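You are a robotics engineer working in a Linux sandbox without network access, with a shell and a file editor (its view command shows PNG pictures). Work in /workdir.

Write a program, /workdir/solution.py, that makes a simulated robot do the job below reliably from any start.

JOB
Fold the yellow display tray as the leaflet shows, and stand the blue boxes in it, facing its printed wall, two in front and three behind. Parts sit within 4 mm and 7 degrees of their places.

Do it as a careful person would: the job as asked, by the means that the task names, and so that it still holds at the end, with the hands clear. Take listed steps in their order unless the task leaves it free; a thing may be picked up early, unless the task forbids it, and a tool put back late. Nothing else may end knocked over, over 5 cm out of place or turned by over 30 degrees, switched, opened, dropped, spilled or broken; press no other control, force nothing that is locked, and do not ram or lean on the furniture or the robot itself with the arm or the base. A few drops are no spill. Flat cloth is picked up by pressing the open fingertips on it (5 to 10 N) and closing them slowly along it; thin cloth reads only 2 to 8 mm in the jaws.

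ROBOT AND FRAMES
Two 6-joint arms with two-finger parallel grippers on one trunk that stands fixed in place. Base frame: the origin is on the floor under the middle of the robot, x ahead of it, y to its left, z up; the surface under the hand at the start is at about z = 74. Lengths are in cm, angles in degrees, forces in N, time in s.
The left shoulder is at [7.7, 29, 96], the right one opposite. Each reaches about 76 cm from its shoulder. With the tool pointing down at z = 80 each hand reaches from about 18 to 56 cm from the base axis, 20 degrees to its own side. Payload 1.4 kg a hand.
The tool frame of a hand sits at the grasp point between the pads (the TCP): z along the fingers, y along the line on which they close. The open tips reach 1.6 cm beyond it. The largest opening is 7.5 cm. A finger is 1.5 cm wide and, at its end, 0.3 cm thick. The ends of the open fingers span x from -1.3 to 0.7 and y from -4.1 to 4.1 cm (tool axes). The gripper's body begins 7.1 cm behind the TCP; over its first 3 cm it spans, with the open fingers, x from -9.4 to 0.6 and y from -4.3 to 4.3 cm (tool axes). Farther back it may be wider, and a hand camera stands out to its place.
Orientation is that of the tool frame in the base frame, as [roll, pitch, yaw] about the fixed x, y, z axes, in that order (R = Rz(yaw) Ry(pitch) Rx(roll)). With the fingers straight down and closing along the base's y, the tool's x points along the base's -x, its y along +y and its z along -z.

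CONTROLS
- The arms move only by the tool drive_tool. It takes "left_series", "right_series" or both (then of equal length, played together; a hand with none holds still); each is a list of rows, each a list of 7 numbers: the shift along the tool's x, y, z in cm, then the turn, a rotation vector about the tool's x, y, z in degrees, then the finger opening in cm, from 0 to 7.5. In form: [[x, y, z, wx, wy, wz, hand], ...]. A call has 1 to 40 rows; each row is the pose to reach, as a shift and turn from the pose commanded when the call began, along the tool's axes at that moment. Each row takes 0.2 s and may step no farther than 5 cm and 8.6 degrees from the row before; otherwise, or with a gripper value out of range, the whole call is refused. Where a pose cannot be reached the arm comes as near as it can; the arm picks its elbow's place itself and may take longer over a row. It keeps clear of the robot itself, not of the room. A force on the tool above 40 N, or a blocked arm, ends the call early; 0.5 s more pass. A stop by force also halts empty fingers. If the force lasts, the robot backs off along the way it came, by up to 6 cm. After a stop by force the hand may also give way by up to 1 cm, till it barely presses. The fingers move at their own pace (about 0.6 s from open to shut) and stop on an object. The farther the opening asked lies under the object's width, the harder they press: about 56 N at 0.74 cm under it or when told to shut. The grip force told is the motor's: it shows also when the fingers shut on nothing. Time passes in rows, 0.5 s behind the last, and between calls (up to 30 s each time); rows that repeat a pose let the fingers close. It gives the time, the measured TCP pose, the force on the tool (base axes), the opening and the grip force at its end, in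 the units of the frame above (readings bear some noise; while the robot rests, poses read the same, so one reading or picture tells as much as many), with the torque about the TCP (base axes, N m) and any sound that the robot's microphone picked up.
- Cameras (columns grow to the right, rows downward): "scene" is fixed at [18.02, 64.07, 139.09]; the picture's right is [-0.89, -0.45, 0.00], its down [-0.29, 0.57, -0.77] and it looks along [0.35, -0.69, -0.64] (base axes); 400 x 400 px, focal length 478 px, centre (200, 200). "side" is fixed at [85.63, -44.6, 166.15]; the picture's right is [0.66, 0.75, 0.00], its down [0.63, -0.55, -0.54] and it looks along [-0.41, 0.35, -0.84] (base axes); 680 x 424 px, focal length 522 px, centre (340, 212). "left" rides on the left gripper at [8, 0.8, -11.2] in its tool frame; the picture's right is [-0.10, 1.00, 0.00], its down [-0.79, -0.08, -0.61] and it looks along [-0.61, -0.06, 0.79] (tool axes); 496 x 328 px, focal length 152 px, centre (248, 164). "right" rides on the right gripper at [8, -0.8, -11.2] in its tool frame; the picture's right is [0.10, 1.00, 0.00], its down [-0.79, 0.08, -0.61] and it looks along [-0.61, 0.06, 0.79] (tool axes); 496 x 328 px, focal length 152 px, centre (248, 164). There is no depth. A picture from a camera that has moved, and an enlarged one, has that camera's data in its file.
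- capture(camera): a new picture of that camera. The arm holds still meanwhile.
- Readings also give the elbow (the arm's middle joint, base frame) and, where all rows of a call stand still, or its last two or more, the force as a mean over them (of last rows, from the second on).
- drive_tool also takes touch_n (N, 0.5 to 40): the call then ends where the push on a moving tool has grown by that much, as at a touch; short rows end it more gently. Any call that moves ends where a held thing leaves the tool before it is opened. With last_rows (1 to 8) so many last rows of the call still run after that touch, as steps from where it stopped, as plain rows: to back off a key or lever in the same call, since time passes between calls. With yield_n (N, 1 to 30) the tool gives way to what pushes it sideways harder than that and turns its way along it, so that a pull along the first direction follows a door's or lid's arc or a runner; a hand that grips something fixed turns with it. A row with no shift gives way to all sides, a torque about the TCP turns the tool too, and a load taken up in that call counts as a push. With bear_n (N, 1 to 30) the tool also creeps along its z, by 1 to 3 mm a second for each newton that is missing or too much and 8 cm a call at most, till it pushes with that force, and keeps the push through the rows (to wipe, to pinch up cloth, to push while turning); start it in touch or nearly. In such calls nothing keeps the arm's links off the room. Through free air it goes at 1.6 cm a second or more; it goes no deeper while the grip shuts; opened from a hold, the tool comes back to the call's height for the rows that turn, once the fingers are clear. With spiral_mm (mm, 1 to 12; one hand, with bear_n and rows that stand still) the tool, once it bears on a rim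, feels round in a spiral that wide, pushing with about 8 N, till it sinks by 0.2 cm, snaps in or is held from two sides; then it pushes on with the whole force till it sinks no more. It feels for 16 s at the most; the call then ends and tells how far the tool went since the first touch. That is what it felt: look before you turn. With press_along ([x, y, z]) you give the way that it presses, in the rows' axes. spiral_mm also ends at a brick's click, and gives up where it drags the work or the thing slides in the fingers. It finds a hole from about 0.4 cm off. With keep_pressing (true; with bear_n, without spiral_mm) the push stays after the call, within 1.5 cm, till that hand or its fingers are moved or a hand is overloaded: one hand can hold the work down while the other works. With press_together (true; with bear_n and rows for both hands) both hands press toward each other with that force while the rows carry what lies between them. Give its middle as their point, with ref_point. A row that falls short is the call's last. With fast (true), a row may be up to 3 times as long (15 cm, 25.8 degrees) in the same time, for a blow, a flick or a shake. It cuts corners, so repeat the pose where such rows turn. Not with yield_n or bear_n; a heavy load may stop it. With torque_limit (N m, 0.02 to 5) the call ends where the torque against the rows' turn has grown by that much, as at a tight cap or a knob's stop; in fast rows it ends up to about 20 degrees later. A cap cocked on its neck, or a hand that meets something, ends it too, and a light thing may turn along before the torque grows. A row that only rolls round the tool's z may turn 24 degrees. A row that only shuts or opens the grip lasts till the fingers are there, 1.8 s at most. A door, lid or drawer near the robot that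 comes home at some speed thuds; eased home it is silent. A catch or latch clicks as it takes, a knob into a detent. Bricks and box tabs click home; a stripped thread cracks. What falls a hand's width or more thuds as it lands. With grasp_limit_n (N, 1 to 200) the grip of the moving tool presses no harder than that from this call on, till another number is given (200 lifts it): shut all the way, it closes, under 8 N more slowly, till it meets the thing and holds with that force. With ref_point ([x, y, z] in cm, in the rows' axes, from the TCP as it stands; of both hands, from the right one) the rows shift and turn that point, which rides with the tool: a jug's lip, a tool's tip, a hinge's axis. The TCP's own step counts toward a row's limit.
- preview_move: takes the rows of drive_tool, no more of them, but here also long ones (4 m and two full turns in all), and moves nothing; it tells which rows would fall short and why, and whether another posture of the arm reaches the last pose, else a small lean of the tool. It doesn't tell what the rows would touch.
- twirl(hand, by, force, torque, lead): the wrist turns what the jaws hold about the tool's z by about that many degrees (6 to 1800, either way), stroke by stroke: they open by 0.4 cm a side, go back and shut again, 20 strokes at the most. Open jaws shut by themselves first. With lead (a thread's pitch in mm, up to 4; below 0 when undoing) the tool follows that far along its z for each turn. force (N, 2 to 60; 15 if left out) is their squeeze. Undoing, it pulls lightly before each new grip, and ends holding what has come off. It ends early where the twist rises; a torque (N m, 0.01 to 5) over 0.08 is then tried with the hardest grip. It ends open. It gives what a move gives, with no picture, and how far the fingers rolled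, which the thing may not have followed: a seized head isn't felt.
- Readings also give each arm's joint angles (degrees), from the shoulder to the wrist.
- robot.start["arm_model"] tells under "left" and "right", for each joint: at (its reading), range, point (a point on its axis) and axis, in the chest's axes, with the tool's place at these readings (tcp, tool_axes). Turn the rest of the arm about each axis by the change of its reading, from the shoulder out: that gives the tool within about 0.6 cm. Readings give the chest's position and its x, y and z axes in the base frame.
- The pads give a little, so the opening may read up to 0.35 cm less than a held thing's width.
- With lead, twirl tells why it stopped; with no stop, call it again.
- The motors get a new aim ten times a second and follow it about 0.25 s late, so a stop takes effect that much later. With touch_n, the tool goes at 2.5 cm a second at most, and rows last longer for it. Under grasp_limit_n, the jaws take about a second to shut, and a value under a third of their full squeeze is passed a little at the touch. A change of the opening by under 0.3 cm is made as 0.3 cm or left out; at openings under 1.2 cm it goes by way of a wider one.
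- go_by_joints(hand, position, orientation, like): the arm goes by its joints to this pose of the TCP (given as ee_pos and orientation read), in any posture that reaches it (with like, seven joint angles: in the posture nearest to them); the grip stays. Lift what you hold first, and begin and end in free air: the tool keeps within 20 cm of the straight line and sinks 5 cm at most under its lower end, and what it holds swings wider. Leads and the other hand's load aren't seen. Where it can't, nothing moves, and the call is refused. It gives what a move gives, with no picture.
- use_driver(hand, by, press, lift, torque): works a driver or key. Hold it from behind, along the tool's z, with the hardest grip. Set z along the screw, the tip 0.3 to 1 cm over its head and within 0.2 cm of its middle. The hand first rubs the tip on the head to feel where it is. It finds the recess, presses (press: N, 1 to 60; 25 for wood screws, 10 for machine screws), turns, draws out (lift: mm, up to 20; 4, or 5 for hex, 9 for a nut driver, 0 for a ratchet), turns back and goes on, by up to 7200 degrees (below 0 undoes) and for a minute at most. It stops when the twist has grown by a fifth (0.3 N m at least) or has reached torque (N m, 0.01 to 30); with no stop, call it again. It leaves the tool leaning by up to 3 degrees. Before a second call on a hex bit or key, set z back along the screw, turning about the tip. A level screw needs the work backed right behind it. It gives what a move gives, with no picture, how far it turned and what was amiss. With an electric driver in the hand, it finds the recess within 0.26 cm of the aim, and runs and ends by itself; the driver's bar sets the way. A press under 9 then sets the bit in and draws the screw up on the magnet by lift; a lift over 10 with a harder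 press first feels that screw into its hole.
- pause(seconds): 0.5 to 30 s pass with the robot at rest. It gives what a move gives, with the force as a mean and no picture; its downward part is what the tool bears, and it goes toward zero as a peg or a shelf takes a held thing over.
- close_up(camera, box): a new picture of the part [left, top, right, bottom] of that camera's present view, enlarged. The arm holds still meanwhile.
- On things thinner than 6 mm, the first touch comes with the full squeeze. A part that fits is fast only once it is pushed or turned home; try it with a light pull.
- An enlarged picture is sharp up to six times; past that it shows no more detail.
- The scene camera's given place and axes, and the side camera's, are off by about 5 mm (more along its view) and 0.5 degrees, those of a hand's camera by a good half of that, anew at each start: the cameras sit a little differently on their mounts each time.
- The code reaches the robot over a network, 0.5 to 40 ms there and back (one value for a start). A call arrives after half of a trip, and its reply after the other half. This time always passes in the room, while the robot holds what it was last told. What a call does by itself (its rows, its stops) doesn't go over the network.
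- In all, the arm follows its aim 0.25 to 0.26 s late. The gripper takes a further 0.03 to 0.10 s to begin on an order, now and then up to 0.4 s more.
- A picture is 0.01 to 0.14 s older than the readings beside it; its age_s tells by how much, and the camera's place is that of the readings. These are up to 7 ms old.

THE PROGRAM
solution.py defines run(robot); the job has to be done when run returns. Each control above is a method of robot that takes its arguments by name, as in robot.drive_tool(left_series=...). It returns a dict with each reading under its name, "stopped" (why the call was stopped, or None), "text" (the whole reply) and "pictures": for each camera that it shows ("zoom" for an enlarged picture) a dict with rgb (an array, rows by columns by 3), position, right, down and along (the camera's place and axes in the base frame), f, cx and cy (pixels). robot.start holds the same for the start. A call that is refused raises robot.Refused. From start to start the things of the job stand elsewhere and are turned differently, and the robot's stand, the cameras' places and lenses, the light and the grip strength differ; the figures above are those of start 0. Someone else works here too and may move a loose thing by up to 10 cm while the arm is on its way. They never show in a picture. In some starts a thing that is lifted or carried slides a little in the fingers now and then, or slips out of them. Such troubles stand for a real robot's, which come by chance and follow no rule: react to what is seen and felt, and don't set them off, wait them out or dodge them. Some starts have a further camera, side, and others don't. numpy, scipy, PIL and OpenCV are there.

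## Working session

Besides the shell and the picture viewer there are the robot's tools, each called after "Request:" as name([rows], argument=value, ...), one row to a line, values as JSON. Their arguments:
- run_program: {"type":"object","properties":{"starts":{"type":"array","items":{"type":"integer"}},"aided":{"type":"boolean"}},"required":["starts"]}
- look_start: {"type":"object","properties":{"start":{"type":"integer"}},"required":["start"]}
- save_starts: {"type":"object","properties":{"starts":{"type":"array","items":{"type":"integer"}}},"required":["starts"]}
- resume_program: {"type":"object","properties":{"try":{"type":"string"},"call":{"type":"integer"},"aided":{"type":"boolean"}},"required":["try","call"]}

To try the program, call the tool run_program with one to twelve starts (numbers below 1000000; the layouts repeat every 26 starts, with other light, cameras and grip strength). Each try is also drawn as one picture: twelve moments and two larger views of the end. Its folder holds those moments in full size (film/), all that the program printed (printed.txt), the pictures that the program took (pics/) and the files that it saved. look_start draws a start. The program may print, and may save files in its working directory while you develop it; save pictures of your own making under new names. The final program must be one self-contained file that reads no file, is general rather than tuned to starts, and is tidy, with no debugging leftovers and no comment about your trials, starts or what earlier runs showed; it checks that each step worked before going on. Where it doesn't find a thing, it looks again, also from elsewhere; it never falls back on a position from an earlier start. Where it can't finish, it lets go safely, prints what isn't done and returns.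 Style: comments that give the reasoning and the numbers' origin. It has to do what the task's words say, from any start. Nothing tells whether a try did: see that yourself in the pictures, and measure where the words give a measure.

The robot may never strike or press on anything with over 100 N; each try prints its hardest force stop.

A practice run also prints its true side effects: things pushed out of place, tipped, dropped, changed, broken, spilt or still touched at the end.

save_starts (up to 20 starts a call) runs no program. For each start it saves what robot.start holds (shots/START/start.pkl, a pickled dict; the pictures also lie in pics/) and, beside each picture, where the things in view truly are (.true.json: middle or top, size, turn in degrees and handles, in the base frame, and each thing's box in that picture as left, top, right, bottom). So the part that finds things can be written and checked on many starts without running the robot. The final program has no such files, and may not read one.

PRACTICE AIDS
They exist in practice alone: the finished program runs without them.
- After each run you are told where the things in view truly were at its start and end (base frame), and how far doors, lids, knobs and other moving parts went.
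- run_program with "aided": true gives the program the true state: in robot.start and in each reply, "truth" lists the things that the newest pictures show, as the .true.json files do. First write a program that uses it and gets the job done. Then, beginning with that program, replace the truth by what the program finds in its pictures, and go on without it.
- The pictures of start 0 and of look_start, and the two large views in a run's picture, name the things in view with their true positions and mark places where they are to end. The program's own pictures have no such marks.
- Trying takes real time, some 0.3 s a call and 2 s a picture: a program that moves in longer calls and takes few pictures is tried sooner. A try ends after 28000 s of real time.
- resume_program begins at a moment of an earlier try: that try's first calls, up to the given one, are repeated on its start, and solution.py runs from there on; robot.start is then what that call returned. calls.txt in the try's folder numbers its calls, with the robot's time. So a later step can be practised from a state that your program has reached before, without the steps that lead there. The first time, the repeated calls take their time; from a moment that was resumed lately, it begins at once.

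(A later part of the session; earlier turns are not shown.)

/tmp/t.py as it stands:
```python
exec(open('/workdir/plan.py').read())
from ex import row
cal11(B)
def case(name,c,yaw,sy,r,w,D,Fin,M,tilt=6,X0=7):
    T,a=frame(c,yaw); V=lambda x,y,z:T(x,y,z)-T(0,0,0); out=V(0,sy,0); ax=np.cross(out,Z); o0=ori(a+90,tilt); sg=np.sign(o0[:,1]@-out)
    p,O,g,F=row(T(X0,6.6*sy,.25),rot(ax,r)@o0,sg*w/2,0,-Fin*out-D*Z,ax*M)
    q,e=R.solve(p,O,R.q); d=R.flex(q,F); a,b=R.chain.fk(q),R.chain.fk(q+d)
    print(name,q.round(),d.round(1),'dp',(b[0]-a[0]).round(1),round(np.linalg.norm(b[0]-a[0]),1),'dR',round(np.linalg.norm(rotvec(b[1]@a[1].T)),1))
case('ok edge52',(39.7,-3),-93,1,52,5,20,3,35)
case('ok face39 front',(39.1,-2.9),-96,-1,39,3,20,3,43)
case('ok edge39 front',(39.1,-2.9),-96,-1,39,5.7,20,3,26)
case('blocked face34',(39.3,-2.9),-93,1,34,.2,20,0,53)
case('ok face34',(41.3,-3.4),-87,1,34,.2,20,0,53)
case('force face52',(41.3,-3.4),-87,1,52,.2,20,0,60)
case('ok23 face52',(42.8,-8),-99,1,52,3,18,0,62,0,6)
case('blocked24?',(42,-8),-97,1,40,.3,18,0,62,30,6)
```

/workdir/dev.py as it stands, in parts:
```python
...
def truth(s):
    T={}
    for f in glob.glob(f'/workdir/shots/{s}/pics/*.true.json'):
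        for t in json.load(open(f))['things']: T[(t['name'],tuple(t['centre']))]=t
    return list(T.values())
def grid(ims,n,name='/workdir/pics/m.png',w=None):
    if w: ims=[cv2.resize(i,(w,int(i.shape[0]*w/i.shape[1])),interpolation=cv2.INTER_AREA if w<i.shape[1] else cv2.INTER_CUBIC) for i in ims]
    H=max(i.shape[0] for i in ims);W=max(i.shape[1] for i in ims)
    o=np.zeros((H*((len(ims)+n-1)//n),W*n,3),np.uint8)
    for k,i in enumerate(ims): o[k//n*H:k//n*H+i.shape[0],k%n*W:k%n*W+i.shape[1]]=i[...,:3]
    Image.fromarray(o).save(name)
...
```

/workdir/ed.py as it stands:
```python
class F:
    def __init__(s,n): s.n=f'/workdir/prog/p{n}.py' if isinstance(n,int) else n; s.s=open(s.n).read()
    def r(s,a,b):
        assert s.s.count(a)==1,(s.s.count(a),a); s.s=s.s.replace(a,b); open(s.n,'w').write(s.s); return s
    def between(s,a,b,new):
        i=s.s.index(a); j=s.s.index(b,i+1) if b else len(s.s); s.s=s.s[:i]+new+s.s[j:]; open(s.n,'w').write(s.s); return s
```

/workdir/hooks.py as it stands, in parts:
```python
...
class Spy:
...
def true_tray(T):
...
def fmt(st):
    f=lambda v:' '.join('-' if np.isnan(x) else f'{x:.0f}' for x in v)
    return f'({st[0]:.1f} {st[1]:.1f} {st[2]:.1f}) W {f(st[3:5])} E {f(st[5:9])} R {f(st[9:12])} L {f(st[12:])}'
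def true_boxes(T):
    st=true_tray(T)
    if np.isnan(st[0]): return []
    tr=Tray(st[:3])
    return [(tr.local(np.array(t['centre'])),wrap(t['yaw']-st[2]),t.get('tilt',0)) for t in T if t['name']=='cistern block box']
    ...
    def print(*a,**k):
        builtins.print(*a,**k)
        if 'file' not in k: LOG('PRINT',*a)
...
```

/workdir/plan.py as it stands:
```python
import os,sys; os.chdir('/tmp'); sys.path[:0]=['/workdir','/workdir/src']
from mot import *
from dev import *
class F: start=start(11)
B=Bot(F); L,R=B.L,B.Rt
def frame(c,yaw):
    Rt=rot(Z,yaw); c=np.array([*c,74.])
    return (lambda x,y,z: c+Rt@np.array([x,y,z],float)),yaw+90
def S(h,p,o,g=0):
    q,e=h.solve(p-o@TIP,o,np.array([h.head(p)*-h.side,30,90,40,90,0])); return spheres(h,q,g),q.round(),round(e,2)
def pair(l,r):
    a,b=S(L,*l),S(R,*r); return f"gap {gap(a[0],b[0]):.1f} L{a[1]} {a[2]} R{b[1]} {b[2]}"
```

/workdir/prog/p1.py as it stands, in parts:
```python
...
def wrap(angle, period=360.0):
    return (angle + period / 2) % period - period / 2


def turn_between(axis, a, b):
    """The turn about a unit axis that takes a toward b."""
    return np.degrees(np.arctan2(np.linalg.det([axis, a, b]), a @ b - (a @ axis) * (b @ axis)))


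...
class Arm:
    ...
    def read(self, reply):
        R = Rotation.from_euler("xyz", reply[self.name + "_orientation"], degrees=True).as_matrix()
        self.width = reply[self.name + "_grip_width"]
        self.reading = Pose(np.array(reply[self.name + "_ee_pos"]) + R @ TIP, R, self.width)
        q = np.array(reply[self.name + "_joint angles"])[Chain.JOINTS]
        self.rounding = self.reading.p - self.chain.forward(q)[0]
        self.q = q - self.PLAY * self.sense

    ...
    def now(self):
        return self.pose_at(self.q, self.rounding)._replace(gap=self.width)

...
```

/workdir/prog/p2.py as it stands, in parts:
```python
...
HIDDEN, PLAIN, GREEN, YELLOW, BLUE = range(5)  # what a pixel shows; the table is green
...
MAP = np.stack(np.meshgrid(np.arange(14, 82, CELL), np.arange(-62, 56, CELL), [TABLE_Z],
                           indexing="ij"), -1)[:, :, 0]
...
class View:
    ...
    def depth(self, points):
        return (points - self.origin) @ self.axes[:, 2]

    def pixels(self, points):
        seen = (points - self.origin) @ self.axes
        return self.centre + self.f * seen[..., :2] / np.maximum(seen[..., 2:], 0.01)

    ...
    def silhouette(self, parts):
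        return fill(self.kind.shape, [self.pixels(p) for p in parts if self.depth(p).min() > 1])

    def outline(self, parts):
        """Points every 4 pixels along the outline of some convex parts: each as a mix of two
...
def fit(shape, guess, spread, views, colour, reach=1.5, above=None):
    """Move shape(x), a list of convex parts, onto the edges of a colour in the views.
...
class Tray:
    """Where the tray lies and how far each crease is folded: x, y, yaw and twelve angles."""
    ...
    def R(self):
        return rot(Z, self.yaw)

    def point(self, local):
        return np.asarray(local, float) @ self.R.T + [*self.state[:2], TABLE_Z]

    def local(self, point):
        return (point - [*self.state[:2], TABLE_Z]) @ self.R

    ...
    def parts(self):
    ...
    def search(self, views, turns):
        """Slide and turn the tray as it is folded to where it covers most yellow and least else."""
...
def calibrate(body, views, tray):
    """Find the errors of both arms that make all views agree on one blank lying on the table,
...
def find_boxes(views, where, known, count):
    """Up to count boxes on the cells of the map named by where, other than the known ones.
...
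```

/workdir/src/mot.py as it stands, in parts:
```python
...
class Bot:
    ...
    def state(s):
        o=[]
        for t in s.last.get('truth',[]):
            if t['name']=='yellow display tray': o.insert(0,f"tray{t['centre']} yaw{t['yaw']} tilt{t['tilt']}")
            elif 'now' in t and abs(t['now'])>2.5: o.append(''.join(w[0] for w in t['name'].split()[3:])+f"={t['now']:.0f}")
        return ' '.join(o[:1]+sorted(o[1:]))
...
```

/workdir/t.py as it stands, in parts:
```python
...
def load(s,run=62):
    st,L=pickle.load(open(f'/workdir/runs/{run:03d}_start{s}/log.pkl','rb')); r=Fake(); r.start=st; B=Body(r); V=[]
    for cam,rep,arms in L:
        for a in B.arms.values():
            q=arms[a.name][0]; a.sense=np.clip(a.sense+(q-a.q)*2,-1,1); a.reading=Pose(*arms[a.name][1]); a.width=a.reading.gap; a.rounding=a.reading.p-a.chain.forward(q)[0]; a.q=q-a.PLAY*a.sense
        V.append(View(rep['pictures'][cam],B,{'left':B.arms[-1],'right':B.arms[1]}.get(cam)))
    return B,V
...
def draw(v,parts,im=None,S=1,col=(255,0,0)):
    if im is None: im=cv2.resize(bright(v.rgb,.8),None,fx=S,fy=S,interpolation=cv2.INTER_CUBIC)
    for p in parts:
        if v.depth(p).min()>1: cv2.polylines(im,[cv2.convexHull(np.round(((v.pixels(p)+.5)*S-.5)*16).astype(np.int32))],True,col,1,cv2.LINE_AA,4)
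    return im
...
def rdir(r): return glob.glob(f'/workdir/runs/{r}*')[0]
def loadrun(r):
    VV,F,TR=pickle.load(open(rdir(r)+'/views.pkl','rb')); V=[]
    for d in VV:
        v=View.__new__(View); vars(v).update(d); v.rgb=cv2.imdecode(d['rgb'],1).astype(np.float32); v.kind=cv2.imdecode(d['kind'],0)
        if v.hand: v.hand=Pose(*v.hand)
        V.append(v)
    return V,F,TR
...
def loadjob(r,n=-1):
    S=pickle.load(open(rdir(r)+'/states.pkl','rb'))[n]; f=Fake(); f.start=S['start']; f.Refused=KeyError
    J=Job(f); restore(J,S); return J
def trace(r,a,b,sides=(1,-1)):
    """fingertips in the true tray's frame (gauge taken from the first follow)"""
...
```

```bash
cd /workdir && cat >> t.py <<'EOF'
def show(r,ids,n=3,true=False):
    V,F,TR=loadrun(r); ims=[]
    for i in ids:
        f=[f for f in F if i in f['views']]
        ims.append(draw(V[i],Tray(f[-1]['after']).parts() if f else []))
    grid(ims,n)
EOF
python3 -c "
from t import *
trace('067_start0',167,171);trace('067_start0',244,245,(1,));trace('067_start2',216,218,(1,)); trace('067_start2',309,317,(-1,))
show('067_start2',[29,30,41,42,65,66])
"; awk '$1>=442 && $1<=520' runs/067_start2/out.txt | cut -c1-130
```

```text
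167 304 (37.5 -1.6 -94.0) W 0 30 E 0 - 0 0 R 0 - 21 L 0 -0 20 | [36.9 -4.6 18.3] w0.00 F[1 1 0] | [-8.2 -2.9 11.2] w3.80 F[ 7 -3 -1] 
168 306 (37.5 -1.6 -94.0) W 0 30 E 0 0 0 0 R 0 - - L 0 -0 20 | [36.9 -4.6 18.3] w0.00 F[0 0 0] | [-8.  -2.7  1.7] w1.38 F[-1  2  2] 
169 309 (37.5 -1.6 -94.0) W 0 30 E 0 0 0 0 R 0 - - L 0 -0 20 | [36.9 -4.6 18.3] w0.00 F[ 2  0 -1] | [-8.2 -2.8 -0. ] w0.00 F[-1  1 21] 
170 312 (37.5 -1.6 -94.0) W 0 30 E - 0 0 0 R 0 -0 - L 0 -0 20 | [6.3 9.4 7.3] w6.68 F[-4 -3  0] | [-8.2 -2.8 -0. ] w0.00 F[-1  0 21] 
171 316 (37.2 -1.6 -95.0) W 0 29 E - 0 0 0 R 0 -0 - L 0 -0 20 | [6.2 9.  0.2] w4.71 F[-4 -1  0] | [-7.7 -2.5  0.4] w0.00 F[ 1 -1  1] stopped in row 16 (left hand): the force
244 462 (37.2 -1.7 -93.0) W 24 88 E 0 - 0 -34 R 0 -0 - L 0 -0 20 | [ 6.5 -9.4  7.3] w6.89 F[-2 -3  1] 
245 468 (37.3 -1.7 -93.0) W 47 88 E 0 - 0 -34 R 0 -0 - L 0 -0 20 | [ 7.1 -9.5  1.9] w2.44 F[-6  1 19] 
216 395 (37.9 -0.5 -97.0) W 26 93 E 0 - 0 -39 R 0 -0 - L 1 -0 20 | [ 6.7 -9.2  7.3] w6.75 F[-1 -2  0] 
217 401 (37.9 -0.5 -97.0) W 70 93 E 0 - 0 -39 R 0 -0 - L 1 -0 20 | [ 7.1 -8.   2.6] w1.19 F[-2  0 18] 
218 403 (37.9 -0.5 -97.0) W 86 93 E 0 - 0 -39 R 0 -0 - L 1 -0 20 | [ 7.  -7.1  2.3] w0.64 F[0 1 1] stopped in row 3 (right hand): the held 
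309 624 (37.7 -0.5 -96.0) W 88 88 E 90 90 - - R 89 88 91 L 0 0 20 | [-24.2   0.2  10.8] w0.00 F[ 2  0 -2] 
310 626 (37.7 -0.5 -96.0) W 88 88 E 90 90 - - R 89 88 91 L 0 0 20 | [-24.2  -0.    2.1] w0.00 F[1 0 0] 
311 630 (37.8 -0.8 -97.0) W 88 - E 90 90 78 67 R 89 88 91 L 3 - 22 | [-9.6  0.1  6.4] w0.00 F[-3  2  1] 
312 637 (37.8 -0.8 -97.0) W 88 88 E 90 90 - - R 89 88 91 L 3 30 22 | [-19.2  -0.3   7.5] w4.42 F[-3 -1 -1] 
313 641 (37.8 -0.8 -97.0) W - - E 90 90 74 74 R 90 88 91 L 3 30 22 | [-10.9  -0.7   1.3] w3.74 F[-5  4  2] 
314 645 (37.8 -0.8 -97.0) W - - E 90 90 88 88 R 90 88 91 L 3 30 22 | [-10.9  -0.3   1.9] w0.22 F[1 1 1] stopped in row 15 (left hand): the held 
315 646 (37.8 -0.8 -97.0) W - - E 90 90 90 89 R 90 88 91 L 3 30 22 | [-10.8  -0.3   1.6] w0.24 F[-3  4 13] 
316 649 (37.8 -0.8 -97.0) W - - E 90 90 90 90 R 90 88 91 L 3 30 22 | [-10.9  -0.2   1.9] w0.22 F[3 0 1] 
317 652 (37.8 -0.8 -97.0) W 88 89 E 90 90 85 83 R 90 88 91 L - - 22 | [-11.6  -0.2  11.7] w3.52 F[-1  0 -3] 
 442   872    v91 measure True [6.83 2.84] -0.7 r6.0 true [6.86 3.11] 0.0
 449   883    v92 held right w3.6 t0 [ 0.4  -0.   -0.07] [-0.  -6.8  0. ] err [-0.3  -0.08  0.01] true tilt 1
 454   890    v93 measure True [7.46 3.17] -0.6 r7.0 true [7.55 3.17] 1.0
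 454   890 carry [38.8 -10.4 4.4 y-95 r7.0]
 456   892    v94 measure True [7.52 3.32] -0.7 r8.0 true [7.55 3.17] 1.0
 463   903    v95 held right w3.6 t0 [ 0.27  0.   -0.24] [-0.   -6.83 -0.  ] err [-0.36 -0.1   0.32] true tilt 0
 468   910    v96 measure True [7.52 3.2 ] -1.0 r9.0 true [7.64 3.28] 0.0
 468   910 carry [38.9 -10.5 4.4 y-95 r9.0]
 470   911    v97 measure True [7.58 3.31] -0.8 r10.0 true [7.64 3.28] 0.0
 477   923    v98 held right w3.6 t0 [ 0.3  -0.   -0.16] [-0.   -6.21  0.  ] err [-0.44 -0.09  0.21] true tilt 1
 482   930    v99 measure True [7.35 3.16] -0.2 r11.0 true [7.55 3.17] 0.0
 482   930 carry [38.8 -10.4 4.4 y-95 r11.0]
 484   931    v100 measure True [7.39 3.31] -0.4 r11.9 true [7.55 3.17] 0.0
 491   943    v101 held right w3.6 t0 [ 0.25  0.   -0.05] [-0.   -7.45 -0.  ] err [-0.46 -0.13  0.01] true tilt 1
 496   950    v102 measure True [7.47 3.26] -0.7 r12.8 true [7.74 3.29] 0.0
 496   950 carry [38.8 -10.6 4.4 y-95 r12.8]
 498   951    v103 measure True [7.52 3.38] -0.8 r13.8 true [7.74 3.29] 0.0
 505   964    v104 held right w3.6 t0 [ 0.39  0.   -0.06] [-0.   -6.92 -0.  ] err [-0.41 -0.01  0.11] true tilt 0
 510   970    v105 measure True [7.41 3.22] -1.0 r14.7 true [7.65 3.18] 0.0
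 510   970 carry [38.8 -10.7 4.4 y-96 r14.7]
 512   972    v106 measure True [7.38 3.31] -0.7 r15.7 true [7.65 3.18] 0.0
```

View /workdir/pics/m.png

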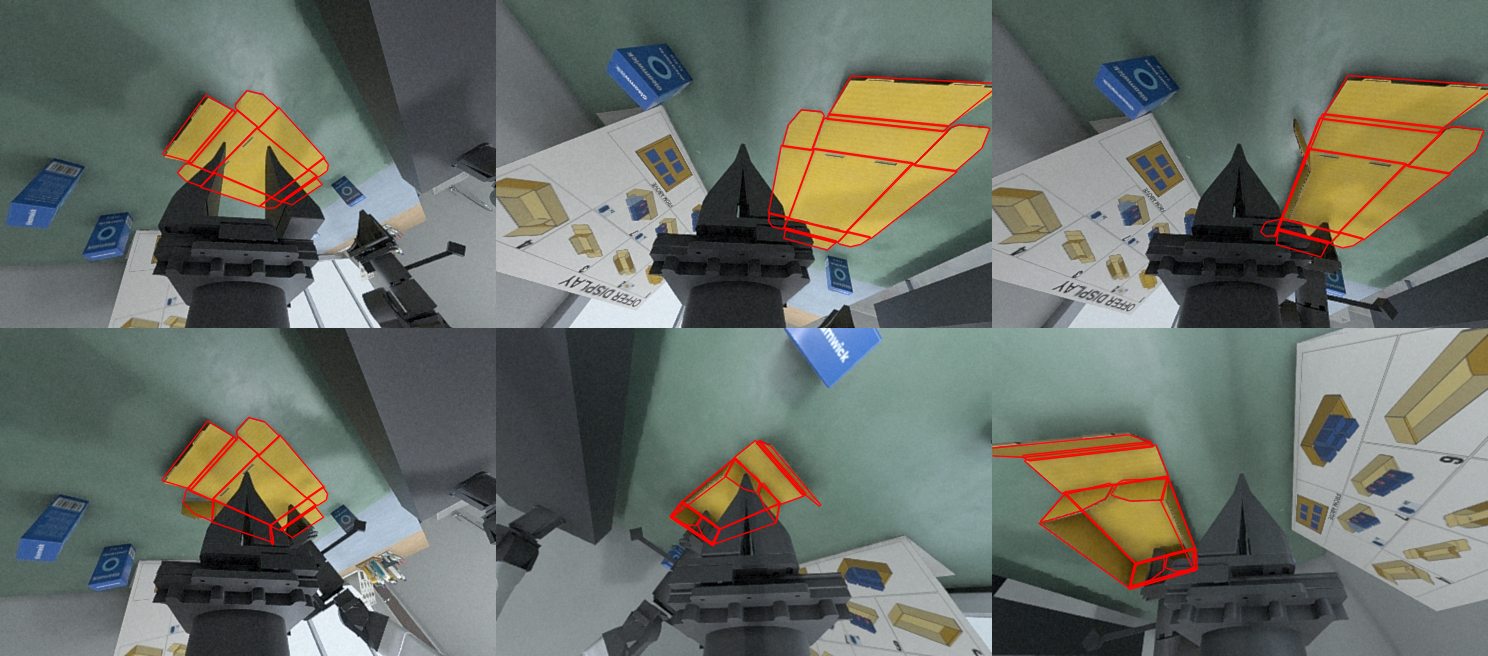

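```bash
cd /workdir && python3 -c "
from t import *
V,F,TR=loadrun('067_start2')
for f in F:
    if 77<=f['views'][-1]<=96: print(f['views'],(f['after']-true_tray(V[f['views'][-1]].truth))[:3],end='; ')
ims=[]
for i in (80,81,89,90,92):
    f=[f for f in F if i in f['views']]
    ims.append(draw(V[i],Tray(f[-1]['after']).parts(),S=2)[20:420,250:750])
ims.append(cv2.resize(cv2.imread(sorted(glob.glob(rdir('067_start2')+'/film/*'))[-1])[...,::-1],(500,400)))
grid(ims,3)
"; ls runs/067_start2/film | tail -4
```

```text
[77, 78] [-1.34  0.27  0.43]; [80] [-1.45  0.1   0.34]; [81] [-1.47  0.07  0.62]; [83] [-1.45  0.04  0.54]; [84] [-1.67  0.14  0.65]; [89] [-1.48  0.07  1.  ]; [90] [-1.41  0.08  0.79]; [92] [-1.42  0.03  0.45]; [93] [-1.73  0.1   0.98]; [95] [-1.37  0.04  0.23]; [96] [-1.68  0.01  0.87]; 08_789s.png
09_923s.png
10_1138s.png
11_1290s.png
```

View /workdir/pics/m.png

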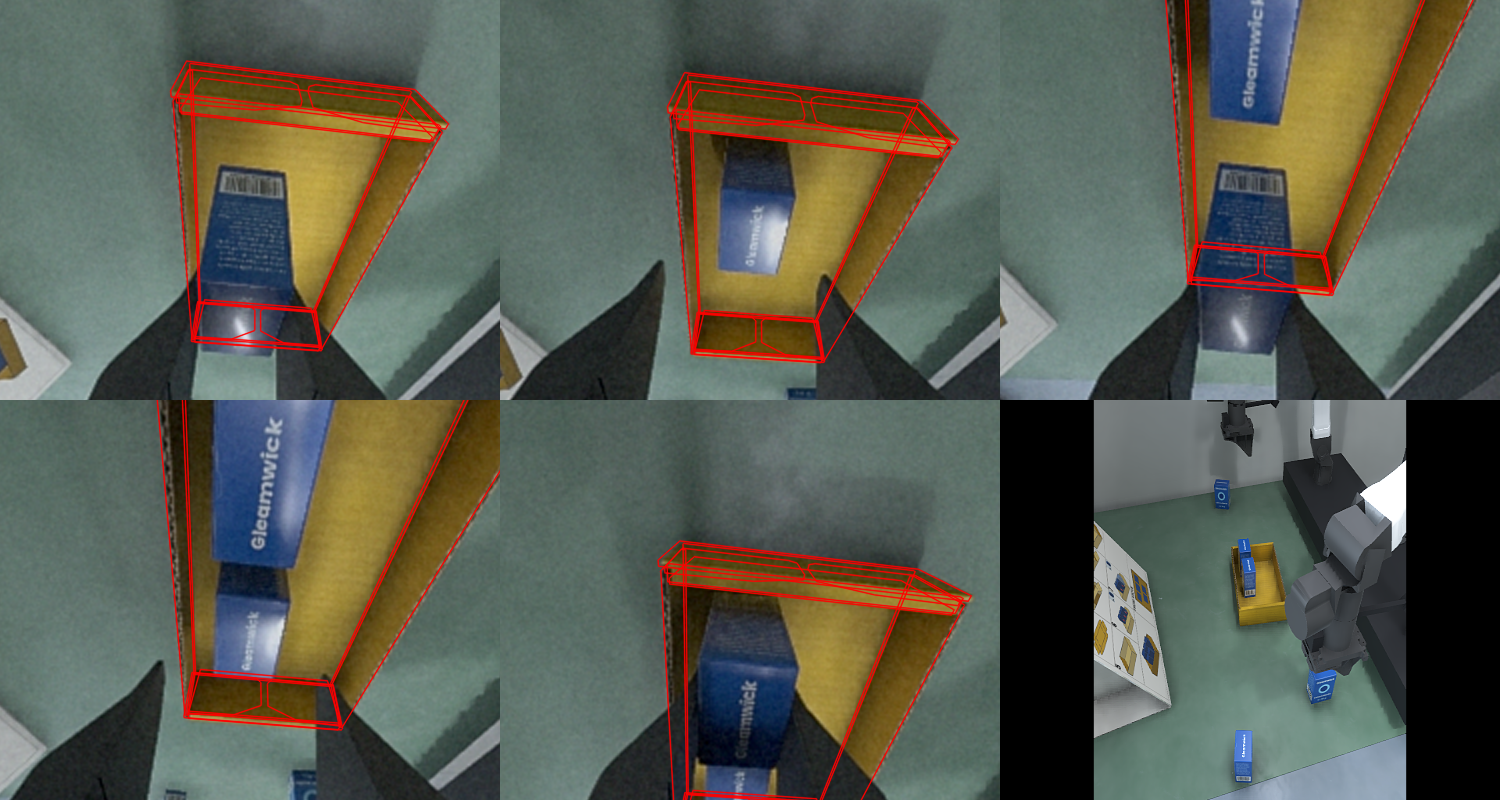

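```bash
cd /workdir && python3 - <<'EOF'
from ed import F
F('t.py').between("def trace(","def show(",'''def trace(r,a,b,sides=(1,-1),box=False):
    """fingertips in the true tray's frame (gauge taken from the first follow)"""
    V,F,TR=loadrun(r); J=loadjob(r); f=F[0]; est=Tray(f['state'][:3]); tru=Tray(true_tray(TR[0][4])[:3])
    for n,t,stop,rep,T in TR:
        if a<=n<=b:
            st=true_tray(T); s=f'{n} {t:.0f} '+('' if box else fmt(st))
            for sx in sides:
                arm=J.bench.arms[sx]; arm.sense*=0; arm.read(rep); p=tru.point(est.local(arm.now.p)); l=Tray(st[:3]).local(p)
                s+=f' | {l.round(2 if box else 1)} w{arm.width:.2f} F{np.round(rep[arm.name+"_wrist_force"]).astype(int)}'
                if box: x=min(true_boxes(T),key=lambda x:np.linalg.norm(x[0]-l)); s+=f' z-axis {(arm.now.R[:,2]@Tray(st[:3]).R)} box {x[0]} {x[1]} {x[2]}'
            print(s,(stop or '')[:40])
''')
EOF
python3 -c "
from t import *
trace('067_start2',386,397,(1,),True);trace('067_start2',434,439,(1,),True);trace('067_start2',406,411,(1,),True)"
```

```text
387 787  | [29.24 20.08  9.65] w5.83 F[-5  0  1] z-axis [ 0.02  0.26 -0.96] box [29.2  19.62  4.1 ] -89.0 0 
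388 789  | [29.34 20.14  6.61] w5.83 F[0 0 1] z-axis [ 0.02  0.26 -0.96] box [29.2  19.62  4.1 ] -89.0 0 
389 790  | [29.04 20.11  5.75] w5.83 F[ 4 -2  1] z-axis [ 0.02  0.26 -0.96] box [29.2  19.62  4.1 ] -89.0 0 
390 793  | [28.97 19.98  5.26] w3.61 F[-1 -1  0] z-axis [ 0.02  0.26 -0.97] box [29.2  19.62  4.1 ] -89.0 0 
391 794  | [29.21 19.83  6.43] w3.61 F[-6  1 -3] z-axis [ 0.02  0.24 -0.97] box [29.22 19.42  5.1 ] -89.0 1 
392 797  | [ 5.97  3.1  12.37] w3.61 F[-2 -1 -1] z-axis [-0.23 -0.   -0.97] box [ 6.17  2.95 11.2 ] 0.0 2 
394 798  | [ 6.4   3.24 12.03] w3.61 F[ 3  3 -2] z-axis [-0.24  0.   -0.97] box [ 6.47  2.97 10.8 ] 0.0 2 
395 800  | [6.55 3.   5.97] w3.61 F[1 2 1] z-axis [-0.23 -0.   -0.97] box [6.59 2.68 4.9 ] 0.0 2 
396 802  | [6.4  2.9  5.47] w3.61 F[-5 -3  3] z-axis [-0.23 -0.01 -0.97] box [6.59 2.68 4.5 ] 0.0 2 
397 805  | [ 6.32  3.28 11.01] w7.50 F[ 0  0 -2] z-axis [-0.23 -0.   -0.97] box [6.7  2.59 4.4 ] 1.0 0 
434 863  | [-0.41  2.54 14.77] w3.61 F[-4 -2 -2] z-axis [-0.24 -0.   -0.97] box [-0.12  2.5  13.7 ] 1.0 2 
436 864  | [-0.33  3.01 14.64] w3.61 F[ 0  1 -2] z-axis [-0.24 -0.01 -0.97] box [-0.24  2.79 13.5 ] 2.0 2 
437 866  | [-0.36  2.87  5.7 ] w3.61 F[ 0 -1  1] z-axis [-0.24 -0.   -0.97] box [-0.04  2.81  4.6 ] 2.0 1 
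438 867  | [-0.23  3.01  5.45] w3.61 F[0 0 4] z-axis [-0.24 -0.   -0.97] box [-0.04  2.81  4.4 ] 2.0 1 
439 871  | [-0.12  3.19 10.82] w7.50 F[-1  0 -2] z-axis [-0.24 -0.01 -0.97] box [-0.04  2.71  4.4 ] 1.0 0 
406 818  | [7.   3.24 6.79] w3.59 F[-3 -2 -1] z-axis [ 0.03  0.   -1.  ] box [6.86 3.01 6.  ] 1.0 0 
408 819  | [6.88 3.37 6.24] w3.59 F[3 2 0] z-axis [ 0.02  0.01 -1.  ] box [6.86 3.11 5.5 ] 0.0 0 
409 820  | [6.95 3.26 5.53] w3.59 F[-2 -2  0] z-axis [ 0.03  0.01 -1.  ] box [6.86 3.01 4.8 ] 0.0 0 
410 821  | [6.75 3.22 5.05] w3.59 F[-1 -1  3] z-axis [ 0.03  0.01 -1.  ] box [6.86 3.01 4.4 ] 0.0 0 
411 824  | [ 6.65  3.4  11.  ] w7.48 F[ 0  1 -2] z-axis [ 0.03  0.   -1.  ] box [6.86 3.11 4.4 ] 0.0 0 
```

```bash
cd /workdir && cat t1.py; cat > t7.py <<'EOF'
# accuracy of the tray fit when started from the truth
from t import *
import t
def full_truth(V,TR):
    """latest known true state for each view"""
    ev=sorted([(n,0,T) for n,_,_,_,T in TR]+[(v.n,1+i,v.truth) for i,v in enumerate(V)],key=lambda e:e[:2]); cur=np.zeros(15); out={}
    for n,i,T in ev:
        s=true_tray(T); cur=np.where(np.isnan(s),cur,s)
        if i: out[i-1]=cur.copy()
    return out
if __name__=='__main__':
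  for r in sys.argv[1:]:
    V,F,TR=loadrun(r); FT=full_truth(V,TR); D=[]
    for f in F[:48]:
        tt=FT[f['views'][-1]]; st=tt.copy(); st[:3]+=(F[0]['state']-FT[0])[:3]; sp=np.r_[2,2,6,np.where(f['locked'],.1,3)[3:]]; st[f['locked']]=90
        g=fit(lambda x:Tray(x).parts(),st,sp,[V[i] for i in f['views']],YELLOW); D.append(np.r_[g.x[:3]-tt[:3],(g.x-st)[3:],g.share,f['locked'][3]])
    D=np.array(D)
    for m in (0,1):
        E=D[D[:,-1]==m][:,:-1]
        if len(E): print(r,len(E),'mean',E.mean(0)[[0,1,2,3,4,9,11,12,14,15]],'\n          std',E.std(0)[[0,1,2,3,4,9,11,12,14,15]])
EOF
python3 t7.py 067_start2 067_start0
```

```text
from t import *
ims=[]
for s in (0,1,2,4,7,9):
    B,V=load(s); t1=time.time()
    T=Tray([48,0,-90]); T.search([v for v in V if not v.arm][:1],np.arange(-90,90,3))
    H=[v for v in V if v.arm]; ok=calibrate(B,H,T)
    tr=[t for t in truth(s) if t['name']=='yellow display tray'][0]
    F=[fit(lambda x:Tray(x).parts(),T.state[:3],[2,2,5],[v],YELLOW) for v in H]
    print(s,ok,T.state[:3],tr['centre'],tr['yaw'],round(time.time()-t1,1),'rms',np.sqrt(np.mean([(f.x-T.state[:3])**2 for f in F],0)))
    pickle.dump(([a.errors for a in B.arms.values()],T.state),open(f'runs/062_start{s}/cal.pkl','wb'))
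    e=[np.array(t['centre']) for n in('right inner','left inner') for t in truth(s) if n in t['name']]
    TT=Tray([*tr['centre'][:2],turn_between(Z,X,e[0]-e[1]) if len(e)==2 else tr['yaw']]); t1=time.time()
    bs=find_boxes(H,np.ones(MAP.shape[:2],bool),[],6); o=[]
    for b in bs:
        p=TT.point(T.local(b.middle)); t=min([t for t in truth(s) if 'box' in t['name']],key=lambda t:np.linalg.norm(p-t['centre'])); dy=b.yaw-T.yaw+TT.yaw-t['yaw']
        o.append(np.r_[(p-t['centre'])[:2],wrap(dy,180)])
        if abs(wrap(dy))>90: b.R=rot(Z,180)@b.R
        G=np.stack(np.meshgrid(np.arange(-2.7,2.7,.03),np.arange(1.8,-1.8,-.03),[4.1]),-1)[:,:,0]
        vs=[v for v in H if not np.isnan(b.face(v,G)).any()]; v=min(vs,key=lambda v:np.linalg.norm(v.origin-b.middle)); b2=b.measured([v]) or b
        b2.name_is_upright(v); o[-1]=np.r_[o[-1],np.array(getattr(b2,'dbg',[0,0])[:2])*[100,1]]
        ims.append(np.dstack([np.nan_to_num(b2.face(v,G)).clip(0,255).astype(np.uint8)]*3))
    print('  ',round(time.time()-t1,1),*o)
grid(ims,10)
067_start2 26 mean [-1.45  0.08 -0.01  1.15  1.19  0.98 -1.5   0.52  0.67  0.88] 
          std [0.06 0.13 0.29 1.13 1.39 1.07 1.78 0.62 0.92 0.04]
067_start2 22 mean [-1.48  0.03  0.39  0.03  0.02  0.    0.    0.    0.    0.8 ] 
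          std [0.16 0.08 0.38 0.01 0.02 0.   0.   0.01 0.   0.07]
067_start0 15 mean [-1.02  0.07  0.95 -0.05  1.63  1.07 -1.71  0.89 -0.32  0.9 ] 
          std [0.04 0.09 0.31 0.75 0.96 0.74 1.47 0.55 1.03 0.02]
```

```bash
cd /workdir && cat > t1.py <<'EOF'
from t import *
for s in map(int,sys.argv[1:]):
    B,V=load(s); t1=time.time()
    T=Tray([48,0,-90]); T.search([v for v in V if not v.arm][:1],np.arange(-90,90,3))
    H=[v for v in V if v.arm]; ok=calibrate(B,H,T)
    tr=[t for t in truth(s) if t['name']=='yellow display tray'][0]
    F=[fit(lambda x:Tray(x).parts(),T.state[:3],[2,2,5],[v],YELLOW) for v in H]
    e=[np.array(t['centre']) for n in('right inner','left inner') for t in truth(s) if n in t['name']]
    TT=Tray([*tr['centre'][:2],turn_between(Z,X,e[0]-e[1]) if len(e)==2 else tr['yaw']])
    bs=find_boxes(H,np.ones(MAP.shape[:2],bool),[],6); o=[]
    for b in bs:
        p=TT.point(T.local(b.middle)); t=min([t for t in truth(s) if 'box' in t['name']],key=lambda t:np.linalg.norm(p-t['centre'])); dy=b.yaw-T.yaw+TT.yaw-t['yaw']
        o.append([np.linalg.norm((p-t['centre'])[:2]),abs(wrap(dy,360 if b.read>.7 else 180)),1-b.share])
    print(s,ok,(T.state[:3]-TT.state[:3]),'rms',np.sqrt(np.mean([(f.x-T.state[:3])**2 for f in F],0)),'cam',[a.errors[12:15] for a in B.arms.values()],len(bs),np.max(o,0),[round(float(b.read),1) for b in bs])
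EOF
export OMP_NUM_THREADS=1 OPENBLAS_NUM_THREADS=1; python3 t1.py 0 1 2 & python3 t1.py 4 7 9; wait
python3 - <<'EOF'
from ed import F
f=F(2)
f.between("    def outline(self, parts):","        found = np.vstack(found)",'''    def outline(self, parts, colour):
        """Points every 4 pixels along the outline of some convex parts: each as a mix of two
        corners (first, second, share), with its pixel and its outward normal."""
        found, first, faces = [np.zeros((0, 7))], 0, []
        for part in parts:
            corner, shown = self.pixels(part), np.arange(len(part))
            if colour == YELLOW:  # card has grey cut edges: only the face turned this way counts
                shown = shown[int((part[1] - part[0]) @ (self.origin - part[0]) > 0)::2]
            faces.append(part[shown])
            hull = shown[cv2.convexHull(corner[shown].astype(np.float32), returnPoints=False)[:, 0]]
            for a, b in zip(hull, np.roll(hull, -1)) if self.depth(part).min() > 1 else ():
                run = corner[b] - corner[a]
                length = np.linalg.norm(run) + 1e-9
                normal = np.array([run[1], -run[0]]) / length
                normal *= np.sign(normal @ (corner[a] - corner[shown].mean(0)))
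                share = np.arange(2.5, length - 2, max(4, length / 200))[:, None] / length
                one = np.ones_like(share)
                found.append(np.hstack([one * [first + a, first + b], share,
                                        corner[a] + share * run, one * normal]))
            first += len(part)
''')
f.r("found = found[self.silhouette(parts)[v, u] == 0]","found = found[self.silhouette(faces)[v, u] == 0]")
f.between("        # Sum up the background's share","Fit = ",'''        # Sum up the thing's share of the pixels across the edge. It is measured square to the
        # background's colour, so that shadows and cut edges count for nothing.
        own, behind = rgb[:, :2].mean(1), rgb[:, 7:].mean(1) + 1e-3
        probe = own - behind * ((own * behind).sum(1) / (behind * behind).sum(1))[:, None]
        share = (rgb[:, 2:7] * probe[:, None]).sum((1, 2)) / ((own * probe).sum(1) + 1e-3)
        return np.where(ends.any(1), steps[nearest + 2] - 0.5 + np.clip(share, 0, 5), np.nan)


''')
EOF
echo NEW; python3 t1.py 0 1 2 & python3 t1.py 4 7 9; wait; python3 t7.py 067_start2 067_start0
```

```text
0 True [-1.07  0.55  1.42] rms [0.03 0.06 0.1 ] cam [array([-0.08,  0.06,  0.28]), array([ 0.16,  0.16, -0.3 ])] 5 [0.3  2.31 0.19] [0.1, 3.7, 2.2, 3.5, 2.5]
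1 True [-0.78  0.08  0.23] rms [0.03 0.04 0.06] cam [array([ 0.33,  0.15, -0.37]), array([-0.1 , -0.42,  0.14])] 5 [0.09 1.19 0.25] [2.4, 2.8, 3.7, 3.7, 3.1]
2 True [-1.59 -0.14 -0.59] rms [0.04 0.04 0.07] cam [array([-0.04,  0.11, -0.11]), array([-0.28, -0.2 ,  0.62])] 5 [0.29 2.   0.14] [1.3, 1.7, 3.8, 3.8, 2.8]
4 True [-0.41  0.51  0.48] rms [0.03 0.04 0.11] cam [array([ 0.51,  0.21, -0.31]), array([-0.05,  0.04, -0.36])] 5 [0.21 0.92 0.2 ] [1.9, 2.6, 3.2, 3.2, 2.9]
7 True [0.12 0.42 0.25] rms [0.03 0.04 0.09] cam [array([ 0.2 , -0.05, -0.19]), array([ 0.47,  0.15, -0.36])] 5 [0.14 1.84 0.36] [1.8, 2.8, 3.7, 1.7, 1.6]
9 True [0.07 0.22 0.73] rms [0.03 0.04 0.09] cam [array([-0.14,  0.47,  0.17]), array([ 0.07, -0.33,  0.22])] 5 [  0.15 178.97   0.13] [0.3, 3.9, 2.8, 4.0, 1.0]
NEWTraceback (most recent call last):
  File "/workdir/t1.py", line 5, in <module>
    H=[v for v in V if v.arm]; ok=calibrate(B,H,T)
                                  ~~~~~~~~~^^^^^^^
  File "/workdir/prog/p2.py", line 344, in calibrate
    sights = [(view, blank_in_camera(view, tray)) for view in views]
                     ~~~~~~~~~~~~~~~^^^^^^^^^^^^
  File "/workdir/prog/p2.py", line 316, in blank_in_camera
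    found = fit(lambda x: [(p - middle) @ from_rotvec(x[3:]).T + middle + x[:3] for p in flat],
                np.zeros(6), [3, 3, 3, 6, 6, 6], [view], YELLOW, reach=3.5)
  File "/workdir/prog/p2.py", line 165, in fit
    a, b, t, pixels, normals = view.outline(parts)
                               ~~~~~~~~~~~~^^^^^^^
TypeError: View.outline() missing 1 required positional argument: 'colour'
Traceback (most recent call last):
  File "/workdir/t1.py", line 5, in <module>
    H=[v for v in V if v.arm]; ok=calibrate(B,H,T)
                                  ~~~~~~~~~^^^^^^^
  File "/workdir/prog/p2.py", line 344, in calibrate
    sights = [(view, blank_in_camera(view, tray)) for view in views]
                     ~~~~~~~~~~~~~~~^^^^^^^^^^^^
  File "/workdir/prog/p2.py", line 316, in blank_in_camera
    found = fit(lambda x: [(p - middle) @ from_rotvec(x[3:]).T + middle + x[:3] for p in flat],
  File "/workdir/prog/p2.py", line 165, in fit
    a, b, t, pixels, normals = view.outline(parts)
                               ~~~~~~~~~~~~^^^^^^^
TypeError: View.outline() missing 1 required positional argument: 'colour'
Traceback (most recent call last):
  File "/workdir/t7.py", line 16, in <module>
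    g=fit(lambda x:Tray(x).parts(),st,sp,[V[i] for i in f['views']],YELLOW); D.append(np.r_[g.x[:3]-tt[:3],(g.x-st)[3:],g.share,f['locked'][3]])
  File "/workdir/prog/p2.py", line 165, in fit
    a, b, t, pixels, normals = view.outline(parts)
                               ~~~~~~~~~~~~^^^^^^^
TypeError: View.outline() missing 1 required positional argument: 'colour'
```

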